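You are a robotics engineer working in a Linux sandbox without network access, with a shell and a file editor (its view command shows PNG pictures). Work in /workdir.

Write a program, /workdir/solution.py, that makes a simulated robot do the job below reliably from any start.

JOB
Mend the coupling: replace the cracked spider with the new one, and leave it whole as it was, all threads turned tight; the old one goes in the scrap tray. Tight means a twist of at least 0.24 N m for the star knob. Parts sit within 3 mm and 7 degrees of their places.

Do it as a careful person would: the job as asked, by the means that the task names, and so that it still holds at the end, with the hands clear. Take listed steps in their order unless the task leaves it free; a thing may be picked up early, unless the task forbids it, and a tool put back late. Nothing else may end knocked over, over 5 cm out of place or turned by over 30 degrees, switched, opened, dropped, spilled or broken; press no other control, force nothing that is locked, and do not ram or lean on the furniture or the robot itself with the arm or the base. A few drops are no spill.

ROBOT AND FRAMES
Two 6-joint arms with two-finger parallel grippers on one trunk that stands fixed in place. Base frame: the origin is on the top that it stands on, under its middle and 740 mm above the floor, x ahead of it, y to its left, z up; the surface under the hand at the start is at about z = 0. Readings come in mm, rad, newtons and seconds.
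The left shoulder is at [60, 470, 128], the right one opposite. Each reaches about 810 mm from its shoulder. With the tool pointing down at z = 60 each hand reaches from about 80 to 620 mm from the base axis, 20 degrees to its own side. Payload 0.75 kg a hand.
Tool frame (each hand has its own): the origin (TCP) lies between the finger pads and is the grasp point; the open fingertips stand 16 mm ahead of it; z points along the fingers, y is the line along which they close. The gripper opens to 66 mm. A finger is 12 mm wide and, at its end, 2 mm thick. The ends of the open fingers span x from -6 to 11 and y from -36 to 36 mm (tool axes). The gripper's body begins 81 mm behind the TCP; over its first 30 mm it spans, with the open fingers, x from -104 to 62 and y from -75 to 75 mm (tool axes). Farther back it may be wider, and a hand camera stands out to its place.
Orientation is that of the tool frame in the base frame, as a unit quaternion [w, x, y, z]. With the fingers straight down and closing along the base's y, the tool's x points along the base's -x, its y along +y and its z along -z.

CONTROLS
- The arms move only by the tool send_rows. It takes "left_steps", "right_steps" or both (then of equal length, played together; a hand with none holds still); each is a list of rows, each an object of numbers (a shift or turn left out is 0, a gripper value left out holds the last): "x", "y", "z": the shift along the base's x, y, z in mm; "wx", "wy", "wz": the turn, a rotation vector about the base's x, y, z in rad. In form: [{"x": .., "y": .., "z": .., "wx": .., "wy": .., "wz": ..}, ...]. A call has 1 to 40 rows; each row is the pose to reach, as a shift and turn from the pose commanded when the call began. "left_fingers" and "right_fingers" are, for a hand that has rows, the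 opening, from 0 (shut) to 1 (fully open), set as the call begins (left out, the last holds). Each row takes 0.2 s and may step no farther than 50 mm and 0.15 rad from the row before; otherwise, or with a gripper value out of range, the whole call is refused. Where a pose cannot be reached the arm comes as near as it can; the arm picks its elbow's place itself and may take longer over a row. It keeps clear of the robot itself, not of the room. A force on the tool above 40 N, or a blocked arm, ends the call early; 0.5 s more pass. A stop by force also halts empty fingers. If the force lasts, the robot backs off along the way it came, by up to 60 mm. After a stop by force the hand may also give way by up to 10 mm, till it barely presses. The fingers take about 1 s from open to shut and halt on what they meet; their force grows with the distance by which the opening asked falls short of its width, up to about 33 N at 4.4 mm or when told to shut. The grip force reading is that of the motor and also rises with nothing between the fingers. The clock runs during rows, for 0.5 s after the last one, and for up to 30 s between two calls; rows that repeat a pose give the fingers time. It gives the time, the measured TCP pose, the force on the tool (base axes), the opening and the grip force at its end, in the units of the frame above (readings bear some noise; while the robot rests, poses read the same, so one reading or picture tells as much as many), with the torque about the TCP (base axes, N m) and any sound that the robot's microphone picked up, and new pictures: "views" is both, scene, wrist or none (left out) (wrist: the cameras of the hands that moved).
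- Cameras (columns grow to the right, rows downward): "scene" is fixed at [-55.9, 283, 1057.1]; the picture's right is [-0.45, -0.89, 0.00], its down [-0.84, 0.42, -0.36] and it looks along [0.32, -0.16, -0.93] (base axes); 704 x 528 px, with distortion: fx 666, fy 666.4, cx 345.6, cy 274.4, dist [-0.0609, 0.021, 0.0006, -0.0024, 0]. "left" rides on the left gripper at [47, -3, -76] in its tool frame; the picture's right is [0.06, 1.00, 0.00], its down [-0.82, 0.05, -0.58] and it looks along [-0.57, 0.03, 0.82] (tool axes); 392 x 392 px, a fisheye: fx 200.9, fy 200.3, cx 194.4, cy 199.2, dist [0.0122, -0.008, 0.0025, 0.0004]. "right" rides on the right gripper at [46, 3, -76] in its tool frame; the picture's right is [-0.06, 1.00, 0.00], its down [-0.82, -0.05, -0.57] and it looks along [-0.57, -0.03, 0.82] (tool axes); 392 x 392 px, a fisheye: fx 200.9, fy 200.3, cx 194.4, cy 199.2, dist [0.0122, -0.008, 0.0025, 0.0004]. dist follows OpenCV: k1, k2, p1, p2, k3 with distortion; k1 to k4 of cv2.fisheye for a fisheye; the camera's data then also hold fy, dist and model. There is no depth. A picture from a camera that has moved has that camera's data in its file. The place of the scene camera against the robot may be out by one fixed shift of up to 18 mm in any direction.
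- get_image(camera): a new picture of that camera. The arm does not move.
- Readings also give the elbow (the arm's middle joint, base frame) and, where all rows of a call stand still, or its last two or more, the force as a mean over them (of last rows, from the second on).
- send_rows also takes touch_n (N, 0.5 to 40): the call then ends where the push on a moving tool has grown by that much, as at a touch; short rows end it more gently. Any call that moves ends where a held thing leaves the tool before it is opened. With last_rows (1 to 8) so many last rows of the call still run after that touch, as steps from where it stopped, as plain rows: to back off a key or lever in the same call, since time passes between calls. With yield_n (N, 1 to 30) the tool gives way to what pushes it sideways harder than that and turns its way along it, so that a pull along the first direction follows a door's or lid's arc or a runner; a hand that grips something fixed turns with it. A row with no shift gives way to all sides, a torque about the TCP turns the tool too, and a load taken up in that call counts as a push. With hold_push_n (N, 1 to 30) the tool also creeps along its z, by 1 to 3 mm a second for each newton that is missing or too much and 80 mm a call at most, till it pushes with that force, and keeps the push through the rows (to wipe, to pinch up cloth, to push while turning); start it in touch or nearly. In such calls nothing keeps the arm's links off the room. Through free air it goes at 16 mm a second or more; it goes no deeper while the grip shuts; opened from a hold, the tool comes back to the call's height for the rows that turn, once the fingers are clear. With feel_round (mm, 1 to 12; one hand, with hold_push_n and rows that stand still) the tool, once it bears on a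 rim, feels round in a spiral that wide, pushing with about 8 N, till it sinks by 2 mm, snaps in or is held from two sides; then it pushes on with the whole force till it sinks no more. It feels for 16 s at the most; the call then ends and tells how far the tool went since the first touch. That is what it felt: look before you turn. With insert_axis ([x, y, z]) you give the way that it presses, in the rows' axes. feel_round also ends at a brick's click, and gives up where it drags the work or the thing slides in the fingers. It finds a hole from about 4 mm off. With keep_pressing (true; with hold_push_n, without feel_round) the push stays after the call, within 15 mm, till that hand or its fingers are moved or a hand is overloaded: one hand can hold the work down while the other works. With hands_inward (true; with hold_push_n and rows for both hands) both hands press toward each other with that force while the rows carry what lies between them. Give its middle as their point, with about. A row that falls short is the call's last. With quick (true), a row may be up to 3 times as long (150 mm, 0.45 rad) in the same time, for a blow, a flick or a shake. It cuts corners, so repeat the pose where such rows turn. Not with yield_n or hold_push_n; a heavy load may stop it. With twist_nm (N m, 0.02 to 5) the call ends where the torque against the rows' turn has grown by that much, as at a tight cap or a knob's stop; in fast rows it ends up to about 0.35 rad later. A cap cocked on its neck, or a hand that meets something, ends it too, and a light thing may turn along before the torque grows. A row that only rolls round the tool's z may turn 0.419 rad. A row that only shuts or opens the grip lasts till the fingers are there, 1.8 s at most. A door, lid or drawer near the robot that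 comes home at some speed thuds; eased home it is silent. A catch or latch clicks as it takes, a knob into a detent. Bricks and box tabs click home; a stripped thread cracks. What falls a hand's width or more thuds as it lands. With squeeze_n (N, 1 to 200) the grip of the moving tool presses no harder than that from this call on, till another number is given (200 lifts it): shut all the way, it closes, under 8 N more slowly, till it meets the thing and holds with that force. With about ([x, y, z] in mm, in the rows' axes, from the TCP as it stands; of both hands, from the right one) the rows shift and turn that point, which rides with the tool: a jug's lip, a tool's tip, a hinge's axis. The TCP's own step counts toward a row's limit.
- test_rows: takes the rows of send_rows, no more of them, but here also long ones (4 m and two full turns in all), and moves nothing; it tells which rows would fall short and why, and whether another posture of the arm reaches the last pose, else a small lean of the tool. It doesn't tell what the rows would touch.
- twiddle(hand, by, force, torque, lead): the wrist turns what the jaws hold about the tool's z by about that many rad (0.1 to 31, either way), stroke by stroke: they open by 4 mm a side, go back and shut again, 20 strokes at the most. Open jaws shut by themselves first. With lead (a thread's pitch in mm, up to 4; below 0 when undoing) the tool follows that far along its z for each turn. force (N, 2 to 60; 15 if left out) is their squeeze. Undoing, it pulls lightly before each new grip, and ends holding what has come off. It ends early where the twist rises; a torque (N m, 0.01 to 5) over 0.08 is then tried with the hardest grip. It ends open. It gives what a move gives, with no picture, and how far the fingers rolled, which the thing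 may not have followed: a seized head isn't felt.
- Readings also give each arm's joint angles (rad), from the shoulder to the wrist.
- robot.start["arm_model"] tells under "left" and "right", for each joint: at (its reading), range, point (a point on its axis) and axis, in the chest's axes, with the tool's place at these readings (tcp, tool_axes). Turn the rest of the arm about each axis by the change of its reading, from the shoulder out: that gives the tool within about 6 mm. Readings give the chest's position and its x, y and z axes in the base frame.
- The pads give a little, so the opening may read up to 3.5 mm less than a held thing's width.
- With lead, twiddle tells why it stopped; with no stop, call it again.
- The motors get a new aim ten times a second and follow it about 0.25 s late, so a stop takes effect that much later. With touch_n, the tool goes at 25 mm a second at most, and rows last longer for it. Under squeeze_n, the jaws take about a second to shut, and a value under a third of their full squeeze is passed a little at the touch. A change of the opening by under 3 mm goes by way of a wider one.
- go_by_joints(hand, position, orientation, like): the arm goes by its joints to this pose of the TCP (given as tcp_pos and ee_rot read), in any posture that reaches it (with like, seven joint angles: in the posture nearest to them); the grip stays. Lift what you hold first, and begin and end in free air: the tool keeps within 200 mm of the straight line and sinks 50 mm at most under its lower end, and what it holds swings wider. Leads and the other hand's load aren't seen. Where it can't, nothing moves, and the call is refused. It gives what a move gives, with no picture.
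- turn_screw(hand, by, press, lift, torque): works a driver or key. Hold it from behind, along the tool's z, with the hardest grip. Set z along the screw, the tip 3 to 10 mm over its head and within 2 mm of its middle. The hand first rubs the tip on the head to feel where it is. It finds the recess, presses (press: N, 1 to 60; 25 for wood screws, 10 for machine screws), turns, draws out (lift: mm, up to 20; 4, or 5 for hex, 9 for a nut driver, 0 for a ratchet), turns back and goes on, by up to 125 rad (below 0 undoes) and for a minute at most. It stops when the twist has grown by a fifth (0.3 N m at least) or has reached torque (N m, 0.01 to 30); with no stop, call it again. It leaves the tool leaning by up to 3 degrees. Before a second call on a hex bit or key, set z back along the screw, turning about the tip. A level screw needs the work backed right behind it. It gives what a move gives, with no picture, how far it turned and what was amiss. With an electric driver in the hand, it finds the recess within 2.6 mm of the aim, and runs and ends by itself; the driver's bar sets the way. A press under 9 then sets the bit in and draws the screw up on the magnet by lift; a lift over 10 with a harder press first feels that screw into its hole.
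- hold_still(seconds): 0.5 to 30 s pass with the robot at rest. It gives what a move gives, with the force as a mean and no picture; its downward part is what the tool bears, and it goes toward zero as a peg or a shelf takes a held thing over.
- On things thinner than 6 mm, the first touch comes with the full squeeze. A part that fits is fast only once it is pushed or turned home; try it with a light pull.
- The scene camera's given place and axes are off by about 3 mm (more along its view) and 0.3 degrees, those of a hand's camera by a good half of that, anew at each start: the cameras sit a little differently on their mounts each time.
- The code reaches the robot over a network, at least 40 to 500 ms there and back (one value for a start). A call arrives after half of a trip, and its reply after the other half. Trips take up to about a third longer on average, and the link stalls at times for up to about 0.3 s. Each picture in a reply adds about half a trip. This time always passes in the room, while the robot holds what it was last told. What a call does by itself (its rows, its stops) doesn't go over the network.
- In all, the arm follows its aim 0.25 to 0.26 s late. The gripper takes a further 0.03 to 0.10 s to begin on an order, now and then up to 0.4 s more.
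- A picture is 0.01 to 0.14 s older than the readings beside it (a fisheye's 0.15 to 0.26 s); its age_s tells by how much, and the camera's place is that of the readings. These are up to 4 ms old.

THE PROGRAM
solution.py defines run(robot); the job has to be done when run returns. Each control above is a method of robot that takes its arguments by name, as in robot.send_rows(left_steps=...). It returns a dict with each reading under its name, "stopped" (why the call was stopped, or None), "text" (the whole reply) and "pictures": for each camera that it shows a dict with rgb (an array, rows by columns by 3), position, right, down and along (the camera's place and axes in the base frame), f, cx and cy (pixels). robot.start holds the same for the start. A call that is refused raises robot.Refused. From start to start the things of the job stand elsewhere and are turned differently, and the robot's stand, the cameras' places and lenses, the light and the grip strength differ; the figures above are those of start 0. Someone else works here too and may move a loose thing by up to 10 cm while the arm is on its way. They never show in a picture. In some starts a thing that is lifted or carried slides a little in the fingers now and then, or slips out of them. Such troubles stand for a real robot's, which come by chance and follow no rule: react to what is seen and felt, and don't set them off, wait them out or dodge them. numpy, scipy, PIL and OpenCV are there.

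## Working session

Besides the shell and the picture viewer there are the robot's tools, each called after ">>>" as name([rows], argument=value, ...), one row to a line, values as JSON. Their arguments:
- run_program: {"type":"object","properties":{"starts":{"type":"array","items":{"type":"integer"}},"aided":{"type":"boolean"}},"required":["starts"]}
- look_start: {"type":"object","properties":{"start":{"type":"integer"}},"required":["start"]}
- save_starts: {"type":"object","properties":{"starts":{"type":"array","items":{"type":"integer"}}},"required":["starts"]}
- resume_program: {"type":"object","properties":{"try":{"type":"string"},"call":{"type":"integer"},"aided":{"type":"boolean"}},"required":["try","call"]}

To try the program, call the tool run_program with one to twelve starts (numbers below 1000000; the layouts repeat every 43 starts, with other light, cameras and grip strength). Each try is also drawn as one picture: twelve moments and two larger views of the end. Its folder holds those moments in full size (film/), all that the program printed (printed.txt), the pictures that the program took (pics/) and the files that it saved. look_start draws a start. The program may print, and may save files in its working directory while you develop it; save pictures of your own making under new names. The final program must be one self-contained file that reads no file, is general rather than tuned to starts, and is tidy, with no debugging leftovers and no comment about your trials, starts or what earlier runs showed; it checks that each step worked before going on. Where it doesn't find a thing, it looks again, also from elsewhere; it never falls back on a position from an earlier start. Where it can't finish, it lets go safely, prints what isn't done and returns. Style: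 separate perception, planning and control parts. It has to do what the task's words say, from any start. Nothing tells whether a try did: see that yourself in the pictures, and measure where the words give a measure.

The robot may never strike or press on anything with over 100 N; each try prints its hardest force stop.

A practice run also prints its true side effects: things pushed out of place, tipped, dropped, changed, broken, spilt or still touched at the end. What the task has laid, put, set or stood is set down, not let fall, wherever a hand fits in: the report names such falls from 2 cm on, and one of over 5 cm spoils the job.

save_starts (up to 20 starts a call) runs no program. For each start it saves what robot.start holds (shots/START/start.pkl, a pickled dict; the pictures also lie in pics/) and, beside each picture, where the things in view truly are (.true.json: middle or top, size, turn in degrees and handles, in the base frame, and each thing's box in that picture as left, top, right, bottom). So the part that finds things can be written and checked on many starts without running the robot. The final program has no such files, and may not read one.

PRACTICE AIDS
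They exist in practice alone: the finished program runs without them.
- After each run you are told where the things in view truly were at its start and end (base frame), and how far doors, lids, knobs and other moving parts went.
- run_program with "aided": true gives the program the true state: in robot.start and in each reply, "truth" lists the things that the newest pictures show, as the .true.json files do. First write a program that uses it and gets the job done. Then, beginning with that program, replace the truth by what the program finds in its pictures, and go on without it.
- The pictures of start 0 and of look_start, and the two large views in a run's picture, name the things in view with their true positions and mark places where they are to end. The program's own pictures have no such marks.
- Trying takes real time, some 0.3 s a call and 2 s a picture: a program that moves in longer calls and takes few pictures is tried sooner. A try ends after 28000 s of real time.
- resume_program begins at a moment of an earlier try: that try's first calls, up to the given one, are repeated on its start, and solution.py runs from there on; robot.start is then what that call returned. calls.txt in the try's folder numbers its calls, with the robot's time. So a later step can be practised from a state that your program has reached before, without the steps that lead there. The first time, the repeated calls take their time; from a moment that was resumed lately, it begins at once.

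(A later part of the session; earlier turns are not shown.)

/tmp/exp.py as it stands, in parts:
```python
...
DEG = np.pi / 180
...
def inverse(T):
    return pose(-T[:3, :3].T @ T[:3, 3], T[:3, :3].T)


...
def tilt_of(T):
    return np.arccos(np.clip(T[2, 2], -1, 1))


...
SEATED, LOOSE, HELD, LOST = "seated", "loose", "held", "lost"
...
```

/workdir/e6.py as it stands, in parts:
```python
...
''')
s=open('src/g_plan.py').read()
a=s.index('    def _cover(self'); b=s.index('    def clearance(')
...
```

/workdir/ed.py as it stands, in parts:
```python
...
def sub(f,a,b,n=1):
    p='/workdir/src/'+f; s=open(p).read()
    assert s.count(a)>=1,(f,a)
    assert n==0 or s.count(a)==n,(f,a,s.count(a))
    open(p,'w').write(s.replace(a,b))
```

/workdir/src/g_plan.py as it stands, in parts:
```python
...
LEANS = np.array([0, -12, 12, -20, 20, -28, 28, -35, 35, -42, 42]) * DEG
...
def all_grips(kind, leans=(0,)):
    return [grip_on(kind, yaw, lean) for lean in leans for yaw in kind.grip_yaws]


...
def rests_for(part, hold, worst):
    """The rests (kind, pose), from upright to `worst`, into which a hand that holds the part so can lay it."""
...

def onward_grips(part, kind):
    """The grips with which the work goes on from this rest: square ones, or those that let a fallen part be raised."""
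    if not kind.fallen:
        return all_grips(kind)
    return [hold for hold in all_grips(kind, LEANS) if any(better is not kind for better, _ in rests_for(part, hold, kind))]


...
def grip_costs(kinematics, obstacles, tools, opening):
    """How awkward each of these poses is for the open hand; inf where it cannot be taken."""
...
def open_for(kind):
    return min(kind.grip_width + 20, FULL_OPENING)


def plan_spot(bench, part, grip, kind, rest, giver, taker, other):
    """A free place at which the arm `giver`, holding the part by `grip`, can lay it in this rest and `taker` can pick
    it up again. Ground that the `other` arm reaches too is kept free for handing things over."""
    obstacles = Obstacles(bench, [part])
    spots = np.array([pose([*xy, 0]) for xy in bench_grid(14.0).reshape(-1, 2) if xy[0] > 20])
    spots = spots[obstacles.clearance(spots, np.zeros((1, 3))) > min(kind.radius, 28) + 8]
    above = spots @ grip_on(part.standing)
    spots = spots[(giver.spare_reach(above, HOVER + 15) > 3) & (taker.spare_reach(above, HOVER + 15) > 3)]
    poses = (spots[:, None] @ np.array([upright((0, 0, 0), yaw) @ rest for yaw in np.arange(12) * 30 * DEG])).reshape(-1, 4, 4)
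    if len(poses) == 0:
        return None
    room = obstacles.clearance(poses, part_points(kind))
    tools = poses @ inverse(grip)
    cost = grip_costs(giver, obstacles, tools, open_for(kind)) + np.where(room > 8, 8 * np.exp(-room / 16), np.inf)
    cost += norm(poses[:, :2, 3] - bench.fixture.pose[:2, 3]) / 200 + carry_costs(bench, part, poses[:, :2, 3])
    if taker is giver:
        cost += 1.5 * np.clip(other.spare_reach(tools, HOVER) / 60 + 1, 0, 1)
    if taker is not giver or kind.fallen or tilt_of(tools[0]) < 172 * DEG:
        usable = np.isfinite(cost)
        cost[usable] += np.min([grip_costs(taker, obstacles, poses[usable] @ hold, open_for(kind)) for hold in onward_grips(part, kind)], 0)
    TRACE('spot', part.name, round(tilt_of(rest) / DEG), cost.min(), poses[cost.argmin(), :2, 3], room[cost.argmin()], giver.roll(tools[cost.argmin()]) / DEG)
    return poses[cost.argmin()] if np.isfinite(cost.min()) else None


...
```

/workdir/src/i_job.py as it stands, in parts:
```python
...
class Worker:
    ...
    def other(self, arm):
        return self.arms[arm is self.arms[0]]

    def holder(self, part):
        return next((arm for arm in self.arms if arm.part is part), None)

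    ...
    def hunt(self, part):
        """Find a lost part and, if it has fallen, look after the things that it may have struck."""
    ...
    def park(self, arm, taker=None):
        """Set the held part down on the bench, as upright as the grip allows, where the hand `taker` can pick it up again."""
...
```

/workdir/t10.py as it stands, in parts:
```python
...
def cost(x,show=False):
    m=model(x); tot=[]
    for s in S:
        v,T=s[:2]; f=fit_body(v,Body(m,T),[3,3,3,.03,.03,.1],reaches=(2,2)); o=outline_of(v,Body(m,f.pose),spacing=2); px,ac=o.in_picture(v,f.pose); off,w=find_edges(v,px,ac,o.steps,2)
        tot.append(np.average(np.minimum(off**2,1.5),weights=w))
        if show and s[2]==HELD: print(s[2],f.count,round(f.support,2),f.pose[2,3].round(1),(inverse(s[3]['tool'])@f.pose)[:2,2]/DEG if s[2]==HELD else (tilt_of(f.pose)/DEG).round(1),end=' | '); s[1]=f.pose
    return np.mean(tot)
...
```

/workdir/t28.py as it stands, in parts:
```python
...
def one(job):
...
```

```bash
cd /workdir && cat src/h_arm.py
```

```text
# ======================================================================================
# Control, part 1: the motions of one arm.
# ======================================================================================

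ROW_SHIFT, ROW_TURN, ROW_ROLL = 30.0, 0.14, 0.41
FRICTION = np.array([4.0, 12.5, 9.0, 8.0, 4.0, 4.5]) / 1000   # how far each joint trails its command
DROOP = 2.4e-5                                                # of a joint under gravity, for each mm of its lever


class Mishap(Failure):
    """A step went wrong in a way that another try may put right."""


@dataclass
class Shot:
    picture: dict
    reading: np.ndarray
    joints: np.ndarray
    width: float


def line(start, end, shift=ROW_SHIFT, angle=ROW_TURN):
    step = difference(end, start)
    count = max(1, int(np.ceil(max(norm(step[:3]) / shift, norm(step[3:]) / angle) - 1e-6)))
    return [nudged(start, step * (k + 1) / count) for k in range(count)]


class Arm:
    """Goals and `aim` are true poses of the tool; `command` and `reading` are in the robot's own, slightly wrong, terms."""

    def __init__(self, robot, side):
        start = robot.start
        self.robot, self.side = robot, side
        self.kinematics = Kinematics(start["arm_model"][side], pose(start["chest position"], np.array(start["chest axes"]).T))
        self.calibration = Calibration(self.kinematics)
        self.read(start)
        self.command = self.aim = tool_pose(self.reading[:3, 3], tool_yaw(self.reading))
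        self.trim, self.trimmings, self.lag, self.unsure = np.zeros(6), 0, np.zeros(6), False
        self.mount = self.stated_mount = inverse(self.reading) @ View(start["pictures"][side]).pose
        self.part, self.grip, self.resting = None, None, False

    def call(self, control, **arguments):
        try:
            self.read(control(**arguments))
        except self.robot.Refused as refusal:
            raise Mishap(f"a move of the {self.side} arm was refused: {refusal}") from refusal

    def read(self, reply):
        w, x, y, z = reply[self.side + "_ee_rot"]
        self.reading = pose(reply[self.side + "_tcp_pos"], Rotation.from_quat([x, y, z, w]).as_matrix())
        self.joints = np.array(reply[self.side + "_joint angles"])[self.kinematics.moving]
        self.width = reply[self.side + "_width"]
        self.force = np.array(reply[self.side + "_wrist_force"])
        self.twist = reply[self.side + "_torque"][2]
        self.reply = reply

    @property
    def tool(self):
        return nudged(self.reading, self.calibration.predict(self.joints)[0])

    def shot(self):
        self.play([self.command], views="wrist")
        picture = self.reply["pictures"][self.side]
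        self.reading = pose(self.reading[:3, 3], View(picture).pose[:3, :3] @ self.stated_mount[:3, :3].T)
        return Shot(picture, self.reading, self.joints, self.width)

    def play(self, poses, opening=None, may_stop=False, **options):
        """Send commanded poses as rows. Returns why the call was stopped, where that is allowed."""
        if opening is not None:
            options[self.side + "_fingers"] = float(np.clip(opening / FULL_OPENING, 0, 1))
        self.resting = False
        for first in range(0, len(poses), 40):
            chunk = [self.kinematics.within_reach(T) for T in poses[first:first + 40]]
            rows = [dict(zip(("x", "y", "z", "wx", "wy", "wz"), map(float, difference(T, self.command)))) for T in chunk]
            self.call(self.robot.send_rows, **{self.side + "_steps": rows}, **options)
            self.command = chunk[-1]
            stopped = self.reply["stopped"] or next((key for key in self.reply if "out of reach" in key), None)
            if stopped:
                self.lose_command()
                if not may_stop:
                    raise Mishap(f"the {self.side} arm was stopped: {stopped}")
                return stopped
        return None

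    def lose_command(self):
        """The robot has changed its command by itself, to about the one that holds the tool where it is."""
        self.command, self.aim, self.unsure = self.command_for(self.joints), self.tool, True

    def resync(self):
        """Make sure of the commanded pose by giving it outright. Only in free air."""
        x, y, z, w = map(float, Rotation.from_matrix(self.command[:3, :3]).as_quat())
        self.call(self.robot.go_by_joints, hand=self.side, position=self.command[:3, 3].tolist(), orientation=[w, x, y, z],
                  like=list(self.reply[self.side + "_joint angles"]))
        self.unsure = False

    def joints_for(self, goal):
        """The joint readings at which the tool is truly at goal."""
        joints = self.kinematics.solve(goal, self.joints)
        return self.kinematics.solve(nudged(goal, -self.calibration.predict(joints)[0]), joints)

    def command_for(self, joints):
        return self.kinematics.forward(joints + self.trim + DROOP * self.kinematics.forward(joints)[1][2])[0]

    def follow(self, path, opening=None):
        """Go along true poses through free air."""
        if norm(difference(path[-1], self.aim)[:2]) > 60:
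            self.trim, self.trimmings = np.zeros(6), 0
        first = difference(self.command, self.tool)
        last = difference(self.command_for(self.joints_for(path[-1])), path[-1])
        rows = [self.command]
        for share, T in zip(np.linspace(0, 1, len(path) + 1)[1:], path):
            rows += line(rows[-1], nudged(T, first * (1 - share) + last * share))
        self.aim, self.lag = path[-1], np.zeros(6)
        self.play(rows[1:], opening)

    def settle(self, goal, tolerance=0.5, tries=4, rise=7.0):
        """Come down on goal from a little above. Each joint arrives from the side from which a further
        descent will drive it, so its friction always lags alike and can be aimed off."""
        joints = self.joints_for(goal)
        J = self.kinematics.forward(joints)[1]
        sinking = np.linalg.solve(J, [0, 0, -1, 0, 0, 0])
        sense = np.where(np.abs(sinking) > 2e-4, np.sign(sinking), 1.0)
        sense[3] = -sense[0] * np.sign(J[:3, 0] @ J[:3, 3])
        run_up = sense * np.maximum(np.abs(sinking) * rise, 2.4 * FRICTION)
        self.aim, self.lag, self.trimmings = goal, sense * FRICTION, min(self.trimmings, 1)
        for _ in range(tries):
            rows = [self.command_for(joints + self.lag - run_up * share) for share in (1, 1, 0.55, 0.25, 0.08, 0, 0)]
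            self.play(line(self.command, rows[0], 12.0) + rows[1:])
            miss = difference(goal, self.tool)
            TRACE('settle', miss[:3], miss[3:] / DEG, self.trim * 1000, self.force)
            if miss[2] < -5 and self.force[2] > 15:
                raise Mishap(f"the {self.side} hand has come down on something")
            self.trimmings += 1
            self.trim = np.clip(self.trim + np.linalg.solve(J, miss) * max(0.9 / self.trimmings, 0.3), -0.035, 0.035)
            if norm(miss[:2]) < tolerance and abs(miss[2]) < 1.5 + tolerance and norm(miss[3:]) < (0.4 + 0.5 * tolerance) * DEG:
                return True
        return False

    def glide(self, shift, step=3.0, **options):
        """Shift the aim along a straight line, leading each joint by its friction."""
        goal = shifted(self.aim, shift)
        way = [self.joints_for(T) for T in (self.aim, *line(self.aim, goal, step))]
        moves = way[-1] - way[0]
        self.lag = np.where(np.abs(moves) > 2e-4 * norm(np.array(shift)), np.sign(moves) * FRICTION, self.lag)
        rows = [self.command_for(joints + self.lag) for joints in way]
        self.aim = goal
        return self.play(line(self.command, rows[0]) + rows[1:], **options)

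    def burden(self):
        """How hard the tool bears on something below it: the mm by which it is held back, or a like share of the force."""
        return np.array([self.tool[2, 3] - self.aim[2, 3], self.force[2] / 3])

    def sink(self, lowest, free, push=4.0, step=3.0):
        """Go straight down, at most till the aim is at `lowest`. Returns whether the burden grew by `push` over `free`."""
        while np.max(self.burden() - free) < push:
            if self.aim[2, 3] < lowest + 0.1:
                return False
            self.glide(-UP * min(step, self.aim[2, 3] - lowest), step / 2 + 0.1)
            TRACE('  sink', self.tool[:3, 3], difference(self.tool, self.aim)[:3], self.force)
        return True

    def feel_round(self):
        """Search for the hole round the place at which the held part bears, and push the part into it."""
        self.play([self.command] * 3, may_stop=True, hold_push_n=6, feel_round=3)
        self.lose_command()

    def ease(self, shift=(0, 0, 0)):
        """Stop driving the joints: command the pose that the tool is in, or one just beside it."""
        self.aim, self.lag = shifted(self.tool, shift), np.zeros(6)
        self.play(line(self.command, self.command_for(self.joints_for(self.aim))))

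    def rise(self, height, step=6.0):
        """Go straight up from where the tool is, as far as the arm reaches."""
        self.aim = self.tool
        within = [h for h in np.linspace(1, height, 12) if self.kinematics.spare_reach(self.aim, h) > 2]
        self.glide(UP * max(within, default=1.0), step)

    def set_fingers(self, opening):
        self.play([self.command] * 2, opening)

    def roll(self, angle, step=ROW_ROLL, opening=None, wait=0, **options):
        """Turn the wrist alone, anticlockwise seen from above, after `wait` rows for the fingers."""
        count = max(1, int(np.ceil(abs(angle) / step)))
        shares = [0] * wait + [(k + 1) / count for k in range(count)]
        self.aim = self.aim @ upright((0, 0, 0), -angle)
        return self.play([self.command @ upright((0, 0, 0), -angle * share) for share in shares], opening, **options)
```

```bash
cd /workdir && cat src/i_job.py
```

```text
# ======================================================================================
# Control, part 2: looking, picking up, setting down and fitting.
# ======================================================================================

REST = (230.0, 440.0, 290.0)
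ROCKING = (0, 1, 2, -1, -2, -3, -4, 3, 4, 0)   # turns, in units of a part's play, with which it is coaxed in where it catches
LOOKOUTS = [((200, 300, 280), 0), ((170, 170, 260), -40), ((230, 170, 250), -95), ((170, 190, 260), 80)]
MORE_LOOKOUTS = [((300, 220, 250), -60), ((290, 200, 250), -150), ((280, 300, 270), 50), ((220, 250, 250), -170)]


def mirrored(arm, position, yaw=0.0):
    """A pose given for the left arm, on this arm's side."""
    sign = np.sign(arm.kinematics.shoulder[1])
    return tool_pose(np.multiply(position, (1, sign, 1)), sign * yaw * DEG)


def hand_view(arm, shot):
    view = View(shot.picture)
    tool = nudged(shot.reading, arm.calibration.predict(shot.joints)[0])
    view.pose = tool @ arm.mount
    hide_hand(view, tool, shot.width)
    return view


class Worker:
    def __init__(self, robot):
        self.robot, self.bench = robot, Bench()
        self.arms = [Arm(robot, side) for side in ("left", "right")]

    def other(self, arm):
        return self.arms[arm is self.arms[0]]

    def holder(self, part):
        return next((arm for arm in self.arms if arm.part is part), None)

    # ---- looking ----

    def tour(self, arm, lookouts):
        """Take a shot from each of these high places, and from them find the camera's true place on the hand."""
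        shots = []
        arm.resync()
        for position, yaw in lookouts:
            arm.follow([mirrored(arm, position, yaw)])
            shots.append(arm.shot())
        arm.follow([mirrored(arm, REST)])
        arm.resting = True
        arm.mount = true_mount([(View(shot.picture), shot.width) for shot in shots], arm.stated_mount)
        TRACE('mount', (arm.mount - arm.stated_mount)[:3, 3])
        return [(arm, shot) for shot in shots]

    def survey(self):
        """Look over the bench with all cameras, and find the fixture, the new spider and the tray."""
        bench, shots = self.bench, []
        for arm in self.arms:
            arm.follow([mirrored(arm, REST)], FULL_OPENING)
        for lookouts in (LOOKOUTS, MORE_LOOKOUTS):
            shots += self.tour(self.arms[0], lookouts) + self.tour(self.arms[1], lookouts)
            fixture = sight_fixture([hand_view(arm, shot) for arm, shot in shots])
            if fixture is not None:
                break
        else:
            raise Failure("the coupling was not found")
        bench.set_frame(fixture)
        for arm, shot in shots:
            self.learn(arm, shot)
        bench.set_frame(best_frame(fixture, [arm.calibration for arm in self.arms]))
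        TRACE('F', bench.fixture.pose[:3, 3], yaw_of(bench.fixture.pose) / DEG)
        views = [hand_view(arm, shot) for arm, shot in shots] + self.overview()
        for view in views:
            bench.ground.carve(view)
        for part in (bench.new_spider, bench.tray):
            self.locate(part, views)
        for body in bench.bodies():
            bench.ground.plain |= ndimage.binary_dilation(shadow(body.corners()), iterations=3)
        bench.whole = False

    def locate(self, part, views):
        """Find a part for the first time, in these views or in further ones."""
        further = ([view] for view in self.sweep(self.bench.fixture.pose[:3, 3]))
        if not any(self.bench.search(some, part) for some in itertools.chain([views], further)):
            raise Failure(f"the {part.name} was not found")

    def overview(self):
        """The scene camera's view, if the fixture shows well enough in it to put its pose right."""
        view = View(self.robot.get_image(camera="scene")["pictures"]["scene"])
        found = self.bench.register(view, self.bench.fixture.pose[:3, 3], np.diag(np.square([8, 8, 8, 0.003, 0.003, 0.015])))
        if found:
            view.pose = found[0] @ view.pose
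        return [view] if found else []

    def learn(self, arm, shot):
        """Calibrate the arm on what this shot shows of the fixture."""
        error, covariance = arm.calibration.predict(shot.joints)
        tool = nudged(shot.reading, error)
        if arm.part:
            arm.part.pose = tool @ arm.grip
        found = self.bench.register(hand_view(arm, shot), tool[:3, 3], covariance)
        if found:
            arm.calibration.add(shot.joints, difference(found[0] @ tool, shot.reading), found[1].information)

    def look(self, arm, fresh_grip=False):
        """Take a picture, and learn from it where the hand is and how it holds its part."""
        shot = arm.shot()
        self.feel_grip(arm)
        self.learn(arm, shot)
        view = hand_view(arm, shot)
        self.bench.ground.carve(view)
        if arm.part:
            self.check_grip(arm, view, fresh_grip)
        return view

    def feel_grip(self, arm):
        part = arm.part
        if part and abs(arm.width - part.kind.grip_width) > 7:
            part.pose, part.state, arm.part = arm.tool @ arm.grip, LOST, None
            raise Mishap(f"the {part.name} is no longer in the fingers")

    def check_grip(self, arm, view, fresh):
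        part, tool = arm.part, arm.tool
        part.pose = tool @ arm.grip
        axes = linalg.block_diag(tool[:3, :3], tool[:3, :3])
        firm, loose = (fit_body(view, part, axes @ np.diag(np.square(spread)) @ axes.T, self.bench.bodies([part]), pivot=tool[:3, 3], **options)
                       for spread, options in (([0.15, 0.15, 0.15, 0.004, 0.004, 0.004], dict(reaches=(3, 2, 2))),
                                               ([2.5, 0.4, 2.5, 0.02, 0.08, 0.03], dict(search=9))))
        fit = loose if loose.count > firm.count * (1.0 if fresh else 1.15) else firm
        part.pose, arm.grip = fit.pose, inverse(tool) @ fit.pose
        TRACE('grip', part.name, firm.count, loose.count, fit.support, arm.grip[:3, 3], arm.grip[:2, 2] / DEG, tool_yaw(inverse(arm.grip)) / DEG, arm.width)

    def look_from(self, arm, goal):
        self.travel(arm, goal, None if arm.part else FULL_OPENING)
        return self.look(arm)

    def sweep(self, position):
        """Views of the bench, from over this position at first and then from farther and farther off."""
        for arm in (arm for arm in self.arms if not arm.resting):
            if arm.tool[2, 3] < 110:
                arm.rise(110 - arm.tool[2, 3])
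            yield self.look(arm)
        arm = self.nearest_arm(position)
        yield from (self.look_from(arm, tool) for tool in plan_looks(self.bench, arm.kinematics, position, ((20, 230), (100, 200))))
        for lookouts, arm in itertools.product((LOOKOUTS, MORE_LOOKOUTS), (arm, self.other(arm))):
            yield from (self.look_from(arm, mirrored(arm, *lookout)) for lookout in lookouts)
            self.rest(arm)
            yield from self.overview()

    def inspect(self, part):
        """Look closely at the place where a part is thought to be, and learn how it lies there, if it does."""
        arm = self.nearest_arm(part.middle)
        looks = plan_looks(self.bench, arm.kinematics, part.middle, slant_offsets(part.standing), self.bench.bodies([part]))
        try:
            if not self.bench.identify([self.look_from(arm, tool) for tool in looks], part):
                part.state = LOST
        except Mishap:
            part.state = LOST
            raise
        return part.state == LOOSE

    def find(self, part):
        """Find a part that is not where it was, from as many sides as it takes."""
        TRACE('HUNT', part.name)
        last, tried = part.middle, []
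        at_seat = part.kind is not TRAY and norm(last[:2] - self.bench.seat(part)[:2, 3]) < 30
        for view in self.sweep(last):
            if at_seat and self.bench.search_seat(view, part):
                return
            for place in self.bench.strays(view, part):
                if sum(norm(place[:3, 3] - before) < 35 for before in tried) < 2:
                    tried.append(place[:3, 3])
                    part.lay(part.standing, place)
                    if self.inspect(part):
                        return
        raise Failure(f"the {part.name} was not found")

    def hunt(self, part):
        """Find a lost part and, if it has fallen, look after the things that it may have struck."""
        last = part.middle
        self.find(part)
        if last[2] > 45 and part.state == LOOSE:
            for thing in self.bench.parts:
                gap = norm(thing.middle[:2] - [last[:2], part.middle[:2]]).min() - thing.kind.radius - part.kind.radius
                if thing is not part and thing.state == LOOSE and thing is not self.bench.old_spider and gap < 50 and not self.inspect(thing):
                    self.find(thing)

    def sight(self, arm, part):
        """Measure a part from where the hand is now. Returns how far it is from where it was thought to be."""
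        before, view = part.pose, self.look(arm)
        if not self.bench.track(view, part) and part.state == LOOSE:
            part.state = LOST
            raise Mishap(f"the {part.name} is not where it was")
        move = difference(part.pose, before)
        return norm(move[:3]) + part.kind.radius * abs(move[5])

    # ---- moving ----

    def travel(self, arm, goal, opening=None):
        if not self.other(arm).resting:
            self.rest(self.other(arm))
        self.route(arm, goal, opening)

    def route(self, arm, goal, opening=None):
        points = hand_points(max(arm.width, opening or 0))
        if arm.part:
            points = np.vstack([points, apply(arm.grip, part_points(arm.part.kind))])
        arm.follow(plan_route(arm.kinematics, Obstacles(self.bench), arm.tool, goal, points), opening)
        if arm.unsure:
            arm.resync()

    def rest(self, arm):
        self.route(arm, mirrored(arm, REST))
        arm.resting = True

    def draw_back(self):
        """After a mishap: take stock of the grip, and raise the working hand out of whatever it is in."""
        for arm in (arm for arm in self.arms if not arm.resting):
            arm.play([arm.command] * 4)
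            arm.unsure = True
            with contextlib.suppress(Mishap):
                self.feel_grip(arm)
            if arm.part is None:
                arm.set_fingers(np.clip(arm.width + 16, 46, FULL_OPENING))
            points = np.vstack([hand_points(arm.width)] + ([apply(arm.grip, part_points(arm.part.kind))] if arm.part else []))
            height = Obstacles(self.bench).rise_needed(arm.tool, points, 10.0)
            if height > 0:
                arm.rise(min(height + 5, HOVER))

    def nearest_arm(self, position):
        return max(self.arms, key=lambda arm: arm.kinematics.spare_reach(tool_pose(position, 0)))

    # ---- handling ----

    def reach_for(self, arm, part, hold):
        """Bring the open fingers round a part, to the pose `hold` in its frame, following it by eye."""
        kind = part.kind

        def grip(rise=0.0):
            return shifted(squared(part) @ hold, UP * rise)

        def watch(limit):
            if self.sight(arm, part) > limit:
                part.state = LOST if part.state == LOOSE else part.state
                raise Mishap(f"the {part.name} has been moved")

        self.travel(arm, grip(HOVER), open_for(kind))
        watch(15)
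        clear = kind.depth - kind.grip_height + 22
        arm.settle(grip(clear), 0.9)
        watch(8)
        free, arm.aim = arm.burden(), grip(clear)
        if arm.sink(grip()[2, 3], free, 5.5, 7.0):
            raise Mishap(f"the fingers came down on something at the {part.name}")
        for _ in range(3):
            watch(8)
            miss = difference(grip(), arm.tool)
            TRACE('at grip', miss[:3], miss[3:] / DEG)
            if norm(miss[:2]) < 1.0 and abs(miss[2]) < 2.0:
                break
            arm.settle(grip(), 0.7)

    def clasp(self, arm, part):
        grip = inverse(arm.tool) @ part.pose
        arm.play([arm.command] * 5, 0)
        TRACE('clasp', part.name, arm.width, arm.force)
        if abs(arm.width - part.kind.grip_width) > 4:
            part.state = LOST
            raise Mishap(f"the fingers did not close rightly on the {part.name}")
        grip[1, 3] -= apply(grip, part.solids[0].centre)[1]
        arm.grip = grip

    def lift(self, arm, part, height):
        arm.part, part.state = part, HELD
        arm.rise(height, 3.0)
        TRACE('lifted', part.name, difference(arm.tool, arm.aim)[:3], arm.force)
        self.look(arm, fresh_grip=True)

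    def pick_up(self, arm, part, hold):
        height = part.kind.entry + 10 if part.state == SEATED else 20
        self.reach_for(arm, part, hold)
        self.clasp(arm, part)
        self.lift(arm, part, height)

    def let_go(self, arm, part, state):
        """Open the fingers, draw them off the part, and look at it."""
        arm.ease()
        part.pose, part.state, arm.part = arm.tool @ arm.grip, state, None
        arm.play([arm.command] * 3, min(part.kind.grip_width + 15, FULL_OPENING))
        arm.rise(HOVER)

    def lower(self, arm, place):
        """Stand the held part at the place below it, and see that it stands there."""
        part = arm.part
        arm.settle(shifted(place @ inverse(arm.grip), UP * 7), 2.5, 2)
        if not arm.sink(arm.aim[2, 3] - 18, arm.burden(), 3.0) or (arm.tool @ arm.grip)[2, 3] > place[2, 3] + 9:
            raise Mishap(f"the {part.name} did not come to rest where it should")
        self.let_go(arm, part, LOST if part.kind.fallen else LOOSE)
        if part.state == LOOSE:
            part.pose = levelled(part.pose, place[2, 3])
            self.sight(arm, part)

    def park(self, arm, taker=None):
        """Set the held part down on the bench, as upright as the grip allows, where the hand `taker` can pick it up again."""
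        part = arm.part
        taker = arm if taker is None or part.kind.fallen else taker
        for kind, rest in rests_for(part, inverse(arm.grip), part.kind):
            place = plan_spot(self.bench, part, arm.grip, kind, rest, arm.kinematics, taker.kinematics, self.other(arm).kinematics)
            if place is not None:
                break
        else:
            raise Failure(f"there is no free place for the {part.name}")
        self.travel(arm, shifted(place @ inverse(arm.grip), UP * HOVER))
        odd = self.bench.unexpected(self.look(arm), kind, place)
        if len(odd):
            self.bench.ground.block(odd)
            raise Mishap(f"the place for the {part.name} is not free")
        self.lower(arm, place)

    def fetch(self, arm, part, yaws):
        """Get a loose part into this hand, squarely and at one of these yaws. If it has fallen over, or lies too far
        off or too near to something for that, either hand first moves it to lie better."""
        square = [grip_on(part.standing, yaw) for yaw in yaws]
        for _ in range(10):
            if part.state == LOST:
                self.hunt(part)
            if part.state != HELD:
                onward = [(hand, onward_grips(part, part.kind), 0.0) for hand in self.arms] if part.kind.fallen else [(arm, square, 0.0)]
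                moves = [(hand, all_grips(part.kind, LEANS), 4.5 if part.kind.fallen else 2.5) for hand in self.arms]
                plans = [(*plan_grip(self.bench, hand.kinematics, part, holds), hand, extra) for hand, holds, extra in onward + moves]
                TRACE('fetch', part.name, [round(float(m[0]), 2) for m in plans])
                cost, hold, hand, _ = min(plans, key=lambda plan: plan[0] + plan[3])
                if not np.isfinite(cost):
                    raise Failure(f"neither hand can get at the {part.name}")
                TRACE('hold', hand.side, tool_yaw(squared(part) @ hold) / DEG, 180 - tilt_of(squared(part) @ hold) / DEG, (squared(part) @ hold)[2, 0])
                self.pick_up(hand, part, hold)
            if arm.part is part and not part.kind.fallen and any(norm(turn_vector((arm.grip @ hold)[:3, :3])) < 10 * DEG for hold in square):
                return
            self.park(self.holder(part), arm)
        raise Failure(f"the {part.name} could not be brought within reach")

    def put_in(self, arm, seat, yaw):
        """Offer the held part to its seat, twice if need be. If it will not go in, set it down, to be looked at and gripped anew."""
        part = arm.part
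        for _ in range(2):
            if self.offer(arm, seat, yaw):
                return
            self.draw_back()
        self.park(arm)
        part.state = LOST
        raise Mishap(f"the {part.name} did not go home")

    def offer(self, arm, seat, yaw):
        """Line the held part up over its seat, the tool turned near to `yaw`, and lower it.
        Returns whether it went in."""
        part, kind = arm.part, arm.part.kind

        def goal(rise):
            extra = wrap(tool_yaw(seat @ inverse(arm.grip)) - yaw)
            return shifted(seat @ upright((0, 0, 0), wrap(extra, kind.symmetry) - extra) @ inverse(arm.grip), UP * rise)

        self.travel(arm, goal(kind.entry + 22))
        self.look(arm)
        for _ in range(3):
            arm.settle(goal(kind.entry + 4), 0.45, 6)
            self.look(arm)
            miss = difference(goal(kind.entry + 4), arm.tool)
            TRACE('over seat', miss[:3], miss[3:] / DEG)
            if norm(miss[:2]) < 0.6 and norm(miss[3:]) < 0.8 * DEG:
                break
        free, arm.aim = arm.burden(), goal(kind.entry + 4)
        return self.work_in(arm, goal(-10)[2, 3], free, seat[2, 3] + kind.thread)

    def work_in(self, arm, lowest, free, home):
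        """Lower the held part till its foot is at the height `home`. Where it catches, rock it, then feel round."""
        def gap():
            TRACE('offered', arm.part.name, (arm.tool @ arm.grip)[2, 3] - home, rocked / DEG, arm.twist - twist)
            return (arm.tool @ arm.grip)[2, 3] - home

        twist, rocked, play = arm.twist, 0.0, arm.part.kind.play
        for angle in np.multiply(ROCKING, play) if play else [0.0]:
            if angle != rocked and np.sign(rocked - angle) * (arm.twist - twist) < 0.4:
                arm.roll(angle - rocked, 0.03)
                rocked = angle
            arm.sink(lowest, free)
            if gap() < 2.5:
                return True
        arm.feel_round()
        return gap() < 4.0
```

```bash
cd /workdir && cat src/j_steps.py; cat t28.py; cat exp8.py; cat devhook.py
```

```text
# ======================================================================================
# Control, part 3: the steps of the repair. Each can be tried again, and then goes on with what is left of it.
# ======================================================================================

STROKE = 300 * DEG    # five lobes of a knob
SNUG, TIGHT = 0.2, 0.5


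class Repair(Worker):
    def steps(self):
        bench = self.bench
        yield "find the parts", self.survey
        yield from ((f"take off the {part.name}", partial(self.take_off, part)) for part in (*bench.knobs, bench.bridge, bench.hub))
        yield "put the cracked spider in the scrap tray", partial(self.scrap, bench.old_spider)
        yield from ((f"fit the {part.name}", partial(self.fit, part)) for part in (bench.new_spider, bench.hub, bench.bridge))
        yield from ((f"screw the {knob.name} tight", partial(self.screw_on, knob)) for knob in bench.knobs)
        yield "move the hands clear", self.stand_clear

    def at_axis(self):
        """The arm for all work at the coupling's axis, and its tool's yaw there: the fingers then keep well away from the posts."""
        fixture = self.bench.fixture.pose
        arm = self.nearest_arm(self.bench.seat(self.bench.bridge)[:3, 3])
        azimuth = arm.kinematics.azimuth(fixture[:3, 3])
        return arm, azimuth + wrap(yaw_of(fixture) - azimuth, np.pi)

    # ---- taking apart ----

    def reach_for_knob(self, arm, knob, sense):
        """Get round the knob with as much of the wrist's turn ahead, in this sense, as its lobes allow."""
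        back = arm.kinematics.azimuth(knob.position) - sense * (ROLL_LIMIT - 32 * DEG) - yaw_of(knob.pose)
        self.reach_for(arm, knob, grip_on(KNOB, back - wrap(back, KNOB.symmetry)))
        self.clasp(arm, knob)

    def turn_knob(self, arm, knob, sense, step=ROW_ROLL, push=0.5, **options):
        """One stroke, to the end of the wrist's turn."""
        before = arm.joints[-1]
        arm.ease(UP * sense * push)
        arm.roll(sense * ROLL_LIMIT - arm.kinematics.roll(arm.tool), step, **options)
        travel = sense * PITCH * abs(arm.joints[-1] - before) / (2 * np.pi)
        knob.pose = upright(knob.position + UP * travel, tool_yaw(arm.tool))
        TRACE('stroke', knob.position[2], arm.tool[:3, 3], arm.twist, arm.force, arm.joints[-1])

    def grip_anew(self, arm, knob, sense):
        arm.roll(-sense * STROKE, opening=KNOB.grip_width + 15, wait=2)
        goal = upright(knob.position, tool_yaw(arm.tool)) @ grip_on(KNOB)
        miss = difference(goal, arm.tool)
        TRACE('back', miss[:3])
        if 1.5 < max(norm(miss[:2]), 0.6 * abs(miss[2])) < 10:
            arm.settle(goal, 1.2, 3)
        if norm(difference(goal, arm.tool)[:3]) > 4.5:
            raise Mishap(f"the hand has strayed from the {knob.name}")
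        self.clasp(arm, knob)

    def unscrew(self, arm, knob):
        self.reach_for_knob(arm, knob, 1)
        for _ in range(14):
            self.turn_knob(arm, knob, 1)
            if knob.position[2] > KNOB.seat_height + KNOB.thread + 0.5:
                height = arm.tool[2, 3]
                arm.rise(7, 3.5)
                TRACE('pull', arm.tool[2, 3] - height, arm.force)
                if arm.tool[2, 3] > height + 3:
                    return self.lift(arm, knob, 14)
                arm.ease()
            self.grip_anew(arm, knob, 1)
        raise Failure(f"the {knob.name} does not come off")

    def lift_out(self, part):
        arm, yaw = self.at_axis()
        self.pick_up(arm, part, grip_on(part.kind, yaw - yaw_of(self.bench.fixture.pose)))

    def take_off(self, part):
        while part.state != LOOSE:
            if part.state == LOST:
                self.hunt(part)
            elif part.state == HELD:
                self.park(self.holder(part))
            elif part.kind is KNOB:
                self.unscrew(self.nearest_arm(part.position + UP * 60), part)
            else:
                self.lift_out(part)

    def scrap(self, part):
        tray = self.bench.tray
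        if part.state == LOST:
            self.hunt(part)
        if part.state == SEATED:
            arm, yaw = self.at_axis()
            self.travel(arm, tool_pose(part.position + UP * 90, yaw))
            fit = self.bench.match(self.look(arm), part, part.pose, [1.5, 1.5, 5, 0.15, 0.15, 0.1], 6)
            if fit:
                part.seen_at(fit.pose)
            self.lift_out(part)
        if tray.state == LOST:
            self.hunt(tray)
        arm = self.holder(part)
        if arm is None or plan_drop(self.bench, part, arm.grip, arm.kinematics) is None:
            arm = self.nearest_arm(tray.position)
            self.fetch(arm, part, part.kind.grip_yaws)
        for rise, limit in ((2 * HOVER, 25), (HOVER, 6)):
            place = plan_drop(self.bench, part, arm.grip, arm.kinematics)
            if place is None:
                raise Failure("the scrap tray is out of reach")
            self.travel(arm, shifted(place @ inverse(arm.grip), UP * rise))
            if self.sight(arm, tray) > limit:
                raise Mishap("the scrap tray has been moved")
        self.lower(arm, place)
        if np.any(np.abs(apply(inverse(tray.pose), part.position)[:2]) > (40, 25)):
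            raise Mishap(f"the {part.name} does not lie in the tray")

    # ---- putting together ----

    def fit(self, part):
        (arm, yaw), seat = self.at_axis(), self.bench.seat(part)
        self.fetch(arm, part, yaw - yaw_of(seat) + np.arange(0, 2 * np.pi - 0.1, part.standing.symmetry))
        self.put_in(arm, seat, yaw)
        self.let_go(arm, part, SEATED)
        self.check_seat(arm, part, 3.0)

    def check_seat(self, arm, part, tolerance):
        """See that the part has stayed in its seat."""
        seat = self.bench.seat(part)
        for _ in range(3):
            part.pose = upright(seat[:3, 3], yaw_of(part.pose if part.kind is KNOB else seat))
            if self.bench.track(self.look(arm), part):
                TRACE('seated', part.name, part.position - seat[:3, 3])
                if norm(part.position - seat[:3, 3]) < tolerance:
                    return
            arm.roll(-np.sign(arm.kinematics.roll(arm.tool)) * 25 * DEG)
        part.state = LOST
        raise Mishap(f"the {part.name} does not sit rightly")

    def screw_on(self, knob):
        seat = self.bench.seat(knob)
        arm = self.nearest_arm(seat[:3, 3] + UP * 60)
        if knob.state == LOST:
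            self.hunt(knob)
        if knob.state != SEATED:
            self.start_on_stud(arm, knob)
        for _ in range(6):
            self.reach_for_knob(arm, knob, -1)
            if self.tighten(arm, knob):
                break
            self.run_down(arm, knob)
        else:
            raise Mishap(f"the {knob.name} does not get tight")
        self.leave_knob(arm)
        if knob.position[2] > seat[2, 3] + 4:
            self.unscrew(arm, knob)
            raise Mishap(f"the {knob.name} bound before it was down")
        self.check_seat(arm, knob, 5.0)

    def start_on_stud(self, arm, knob):
        """Set the knob on its stud, give it a first turn under a light push, and leave it."""
        start = self.bench.seat(knob)[:3, 3] + UP * KNOB.thread
        self.fetch(arm, knob, KNOB.grip_yaws)
        yaw = arm.kinematics.azimuth(start) + ROLL_LIMIT - 10 * DEG
        self.put_in(arm, upright(start - UP * KNOB.thread, yaw - tool_yaw(inverse(arm.grip))), yaw)
        knob.pose = upright(start)
        self.turn_knob(arm, knob, -1, push=2.5, twist_nm=SNUG, may_stop=True)
        if (arm.tool @ arm.grip)[2, 3] > start[2] + 3:
            raise Mishap(f"the {knob.name} has not stayed on its stud")
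        knob.state, arm.part = SEATED, None
        self.leave_knob(arm)

    def run_down(self, arm, knob):
        """Turn the knob on till its twist rises, or the hand must be placed anew, and leave it."""
        for _ in range(12):
            self.turn_knob(arm, knob, -1, 0.25, twist_nm=SNUG, may_stop=True)
            if arm.unsure:
                break
            self.grip_anew(arm, knob, -1)
        self.leave_knob(arm)

    def tighten(self, arm, knob):
        """Turn on in small steps till the twist is reached. False if the knob still runs freely."""
        arm.ease()
        twists = [0.0]
        while np.mean(twists[-2:]) < TIGHT and len(twists) < (40 if twists[-1] > SNUG else 12):
            arm.roll(-0.035)
            twists.append(arm.twist)
        TRACE('tight', np.array(twists), arm.width, knob.position[2], arm.tool[2, 3], arm.force)
        arm.roll(0.05)
        knob.pose = upright(knob.position, tool_yaw(arm.tool))
        return np.mean(twists[-2:]) >= TIGHT

    def leave_knob(self, arm):
        arm.play([arm.command] * 3, KNOB.grip_width + 15)
        arm.rise(HOVER)

    def stand_clear(self):
        for arm in sorted(self.arms, key=lambda arm: arm.resting):
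            if not arm.resting:
                self.rest(arm)

    def give_up(self):
        """Set down whatever is held, and draw the hands away."""
        for arm in self.arms:
            with contextlib.suppress(Failure):
                attempt(self, lambda: arm.part and self.park(arm), 3)
        with contextlib.suppress(Failure):
            self.draw_back()
            attempt(self, self.stand_clear, 2)


def attempt(repair, step, tries=8):
    for left in reversed(range(tries)):
        try:
            return step()
        except Mishap as mishap:
            TRACE('MISHAP', mishap)
            if not left:
                raise
            with contextlib.suppress(Mishap):
                repair.draw_back()


def run(robot):
    repair = Repair(robot)
    steps = list(repair.steps())
    for done, (name, step) in enumerate(steps):
        TRACE('STEP', name, repair.arms[0].reply['clock'], repair.arms[1].reply['clock'])
        try:
            attempt(repair, step)
        except Failure as failure:
            TRACE('FAILED', failure)
            repair.give_up()
            print(f"Stopped, as {failure}. Not done: {'; '.join(name for name, _ in steps[done:])}.")
            return
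    print("The coupling is mended.")
from dev import *
import dev, multiprocessing as mp
dev.TRACE=lambda *a:None
class Rob:
    Refused=KeyError
def one(job):
    run,seed=job
    rng=np.random.default_rng(seed); cv2.setNumThreads(1)
    K=loadlooks(run); start=loadlog(run)[0]
    ks=[k for k in K if k['parts']['upper hub'][0]=='loose' and k['parts']['cracked spider'][0]=='loose']
    k=ks[0]; g=[x for x in K if x['ground'] is not None and x['call']<=k['call']][-1]['ground']
    out=[]
    for trial in range(4):
        r=Rob(); r.start=start; W=Repair(r); v,b,P=scene_of(k); W.bench=b; b.ground.height[:len(g)]=g
        part=P['upper hub'] if trial<2 else P['right star knob']
        kind=part.kinds[1:][rng.integers(len(part.kinds)-1)]
        O=Obstacles(b,[part])
        while True:
            T=upright([*(b.fixture.pose[:2,3]+rng.normal(0,130,2)),0],rng.uniform(0,6.3))@kind.rest
            if O.clearance(T,part_points(kind))>2 and T[0,3]>30: break
        part.lay(kind,T); log=[f'{run[9:]} {part.name[-4:]} {tilt_of(T)/DEG:.0f} at {(T[:2,3]-b.fixture.pose[:2,3]).round()} looks {len(plan_looks(b,W.nearest_arm(part.middle).kinematics,part.middle,slant_offsets(part.standing),b.bodies([part])))}:']
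        def pick_up(arm,part,hold):
            arm.part,arm.grip,part.state=part,inverse(hold),HELD; log.append(f'{arm.side[0]}{180-tilt_of(squared(part)@hold)/DEG:.0f}')
            W.at=shifted(squared(part)@hold,UP*20)
        def travel(arm,goal,opening=None):
            pts=np.vstack([hand_points(50),apply(arm.grip,part_points(arm.part.kind))])
            R=plan_route(arm.kinematics,Obstacles(b),W.at,goal,pts); s=arm.kinematics.wrist_angles(np.array(R))[0].max()
            if s>0.02: log.append(f'STRAIN{s:.2f}')
        def lower(arm,place):
            kk=min(part.kinds,key=lambda q:abs(tilt_of(q.rest)-tilt_of(place))); arm.part=None
            if kk.fallen: place=upright([*apply(place,kk.solids[0].centre)[:2],0],np.arctan2(place[1,2],place[0,2]) if tilt_of(place)<3 else yaw_of(place@inverse(kk.rest)))@kk.rest
            part.lay(kk,place); log.append(f'>{tilt_of(place)/DEG:.0f}')
        W.pick_up,W.travel,W.lower,W.look=pick_up,travel,lower,lambda arm:None; b.unexpected=lambda *a:[]
        t=time.time()
        try:
            arm=W.at_axis()[0] if trial<2 else W.nearest_arm(b.seat(part)[:3,3]+UP*60)
            W.fetch(arm,part,np.arange(3)*120*DEG if trial<2 else KNOB.grip_yaws)
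        except Failure as e: log.append('FAIL '+str(e))
        out.append(' '.join(log)+f' ({time.time()-t:.0f}s)')
    return out
if __name__=='__main__':
    runs=[d[5:] for d in sorted(glob.glob('runs/019_*'))]
    with mp.Pool(2) as p:
        for o in p.imap(one,[(r,i+int(sys.argv[1])) for i,r in enumerate(runs)]): print('\n'.join(o))

RNG=np.random.default_rng(int(time.time()*1e6)%1000003)
CHANCE={'bridge':0.4,'upper hub':0.65,'left star knob':0.3,'right star knob':0.3,'new spider':0.1,'cracked spider':0.1}
DROPPED=set()
_follow=Arm.follow
def follow(self,path,opening=None):
    part=self.part
    if part and part.name not in DROPPED and norm(path[-1][:2,3]-path[0][:2,3])>90 and RNG.random()<CHANCE[part.name]:
        DROPPED.add(part.name)
        k=max(1,int(len(path)*RNG.uniform(0,1)))
        _follow(self,path[:k])
        TRACE('EVENT DROP',part.name,(self.tool@self.grip)[:3,3])
        _follow(self,path[k:k+1] or path[-1:],min(66,self.width+12)); self.play([self.command]*2)
        self.play([self.command]*5,0)
        raise Mishap('injected drop')
    return _follow(self,path,opening)
Arm.follow=follow
def screw_on(self,knob):
    seat=self.bench.seat(knob); arm=self.nearest_arm(seat[:3,3]+UP*60)
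    if knob.state==LOST: self.hunt(knob)
    if knob.state!=SEATED: self.start_on_stud(arm,knob)
Repair.screw_on=screw_on

import pickle,time,traceback
np.set_printoptions(precision=2,suppress=True,linewidth=200)
OUT=open('trace.txt','w',buffering=1)
def TRACE(*a): print(f'[{len(LOG)}]',*[round(float(x),2) if isinstance(x,(float,np.floating)) else x for x in a],file=OUT)
LOG=[]; SEEN=set()
def slim(r):
    r=dict(r); r['pictures']={c:dict(p,rgb=cv2.imencode('.png',p['rgb'])[1]) for c,p in (r.get('pictures') or {}).items()}; r['text']=r['text'][:900]; return r
class Spy:
    def __init__(s,robot): s.r=robot; s.start=robot.start; s.Refused=robot.Refused; s.f=open('log.pkl','wb'); pickle.dump(robot.start,s.f); s.truth(robot.start)
    def truth(s,r):
        for t in r.get('truth') or []:
            if 'centre' in t and any(w in t['name'] for w in('spider','hub','bridge','knob','tray','leaflet')):
                k=(t['name'],tuple(t['centre']),t['yaw'],t['tilt'])
                if k not in SEEN: SEEN.add(k); TRACE('   TRUTH',*k,t['foot_top_z'])
    def __getattr__(s,n):
        def call(**k):
            r=getattr(s.r,n)(**k); LOG.append(n); pickle.dump((n,k,slim(r)),s.f); s.f.flush()
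            extra=[l for l in r['text'].split('\n') if not l.startswith(('left_','right_','chest','left j','right j','clock','stops so far','truth'))]
            if r.get('stopped') or any(w in r['text'] for w in('sound','heard','thud','crack:','click')):
                TRACE('EVENT',n,r.get('clock'),r.get('left_tcp_pos'),r.get('right_tcp_pos'),' | '.join(extra)[:260])
            s.truth(r)
            return r
        return call
_look=Worker.look; LOOKS=open('looks.pkl','wb')
def look(self,arm,*a,**k):
    v=_look(self,arm,*a,**k); b=self.bench
    pickle.dump(dict(call=len(LOG),side=arm.side,view=v.pose,tool=arm.tool,width=arm.width,joints=arm.joints,reading=arm.reading,held=arm.part.name if arm.part else None,grip=arm.grip,fixture=b.fixture.pose,parts={p.name:(p.state,p.pose) for p in b.parts},ground=b.ground.height.astype(np.uint16) if len(LOG)%10==0 else None),LOOKS); LOOKS.flush()
    return v
Worker.look=look
_run=run
def run(robot):
    try: _run(Spy(robot))
    except Exception:
        TRACE('FAILED',traceback.format_exc()); print(traceback.format_exc()[-150:])
    TRACE('CPU',time.process_time())
```

```bash
cd /workdir && cat ed.py && cat > e8.py <<'EOF'
from ed import sub
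sub('src/g_plan.py','''def plan_spot(bench, part, grip, kind, rest, giver, taker, other):
    """A free place at which the arm `giver`, holding the part by `grip`, can lay it in this rest and `taker` can pick
    it up again. Ground that the `other` arm reaches too is kept free for handing things over."""''',
'''def plan_spot(bench, part, grip, kind, rest, giver, taker, other, wanted):
    """A free place at which the arm `giver`, holding the part by `grip`, can lay it in this rest and `taker` can pick it
    up again by one of the `wanted` grips. Ground that the `other` arm reaches too is kept free for handing things over."""''')
sub('src/g_plan.py','''    if taker is not giver or kind.fallen or tilt_of(tools[0]) < 172 * DEG:
        usable = np.isfinite(cost)
        cost[usable] += np.min([grip_costs(taker, obstacles, poses[usable] @ hold, open_for(kind)) for hold in onward_grips(part, kind)], 0)
''','''    if wanted:
        usable = np.isfinite(cost)
        cost[usable] += np.min([grip_costs(taker, obstacles, poses[usable] @ hold, open_for(kind)) for hold in wanted], 0)
''')
sub('src/g_plan.py','''def onward_grips(part, kind):
    """The grips with which the work goes on from this rest: square ones, or those that let a fallen part be raised."""
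    if not kind.fallen:
        return all_grips(kind)
    return''','''def raising_grips(part, kind):
    """The grips with which a part can be brought from this fallen rest into a better one."""
    return''')
sub('src/i_job.py','''    def park(self, arm, taker=None):
        """Set the held part down on the bench, as upright as the grip allows, where the hand `taker` can pick it up again."""
        part = arm.part
        taker = arm if taker is None or part.kind.fallen else taker
        for kind, rest in rests_for(part, inverse(arm.grip), part.kind):
            place = plan_spot(self.bench, part, arm.grip, kind, rest, arm.kinematics, taker.kinematics, self.other(arm).kinematics)
''','''    def park(self, arm, taker=None, square=()):
        """Set the held part down on the bench, as upright as the grip allows, where it can be picked up again:
        by the hand `taker` in one of the `square` grips, if those are given."""
        part = arm.part
        taker = arm if taker is None or part.kind.fallen else taker
        for kind, rest in rests_for(part, inverse(arm.grip), part.kind):
            wanted = raising_grips(part, kind) if kind.fallen else square
            place = plan_spot(self.bench, part, arm.grip, kind, rest, arm.kinematics, taker.kinematics, self.other(arm).kinematics, wanted)
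''')
sub('src/i_job.py','''        for _ in range(10):
            if part.state == LOST:
                self.hunt(part)
            if part.state != HELD:
                onward = [(hand, onward_grips(part, part.kind), 0.0) for hand in self.arms] if part.kind.fallen else [(arm, square, 0.0)]
                moves = [(hand, all_grips(part.kind, LEANS), 4.5 if part.kind.fallen else 2.5) for hand in self.arms]''',
'''        for rounds in range(1, 11):
            if part.state == LOST:
                self.hunt(part)
            if part.state != HELD:
                onward = [(hand, raising_grips(part, part.kind), 0.0) for hand in self.arms] if part.kind.fallen else [(arm, square, 0.0)]
                moves = [(hand, all_grips(part.kind, LEANS), rounds * (4.5 if part.kind.fallen else 2.5)) for hand in self.arms]''')
sub('src/i_job.py','''self.park(self.holder(part), arm)''','''self.park(self.holder(part), arm, square)''')
EOF
python3 e8.py && time python3 t28.py 0
```

```text
import re
def sub(f,a,b,n=1):
    p='/workdir/src/'+f; s=open(p).read()
    assert s.count(a)>=1,(f,a)
    assert n==0 or s.count(a)==n,(f,a,s.count(a))
    open(p,'w').write(s.replace(a,b))Traceback (most recent call last):
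  File "/workdir/e8.py", line 2, in <module>
    sub('src/g_plan.py','''def plan_spot(bench, part, grip, kind, rest, giver, taker, other):
    ~~~^^^^^^^^^^^^^^^^^^^^^^^^^^^^^^^^^^^^^^^^^^^^^^^^^^^^^^^^^^^^^^^^^^^^^^^^^^^^^^^^^^^^^^
        """A free place at which the arm `giver`, holding the part by `grip`, can lay it in this rest and `taker` can pick
        ^^^^^^^^^^^^^^^^^^^^^^^^^^^^^^^^^^^^^^^^^^^^^^^^^^^^^^^^^^^^^^^^^^^^^^^^^^^^^^^^^^^^^^^^^^^^^^^^^^^^^^^^^^^^^^^^^^
    ...<2 lines>...
        """A free place at which the arm `giver`, holding the part by `grip`, can lay it in this rest and `taker` can pick it
        ^^^^^^^^^^^^^^^^^^^^^^^^^^^^^^^^^^^^^^^^^^^^^^^^^^^^^^^^^^^^^^^^^^^^^^^^^^^^^^^^^^^^^^^^^^^^^^^^^^^^^^^^^^^^^^^^^^^^^
        up again by one of the `wanted` grips. Ground that the `other` arm reaches too is kept free for handing things over."""''')
        ^^^^^^^^^^^^^^^^^^^^^^^^^^^^^^^^^^^^^^^^^^^^^^^^^^^^^^^^^^^^^^^^^^^^^^^^^^^^^^^^^^^^^^^^^^^^^^^^^^^^^^^^^^^^^^^^^^^^^^^^^^^
  File "/workdir/ed.py", line 3, in sub
    p='/workdir/src/'+f; s=open(p).read()
                           ~~~~^^^
FileNotFoundError: [Errno 2] No such file or directory: '/workdir/src/src/g_plan.py'
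```

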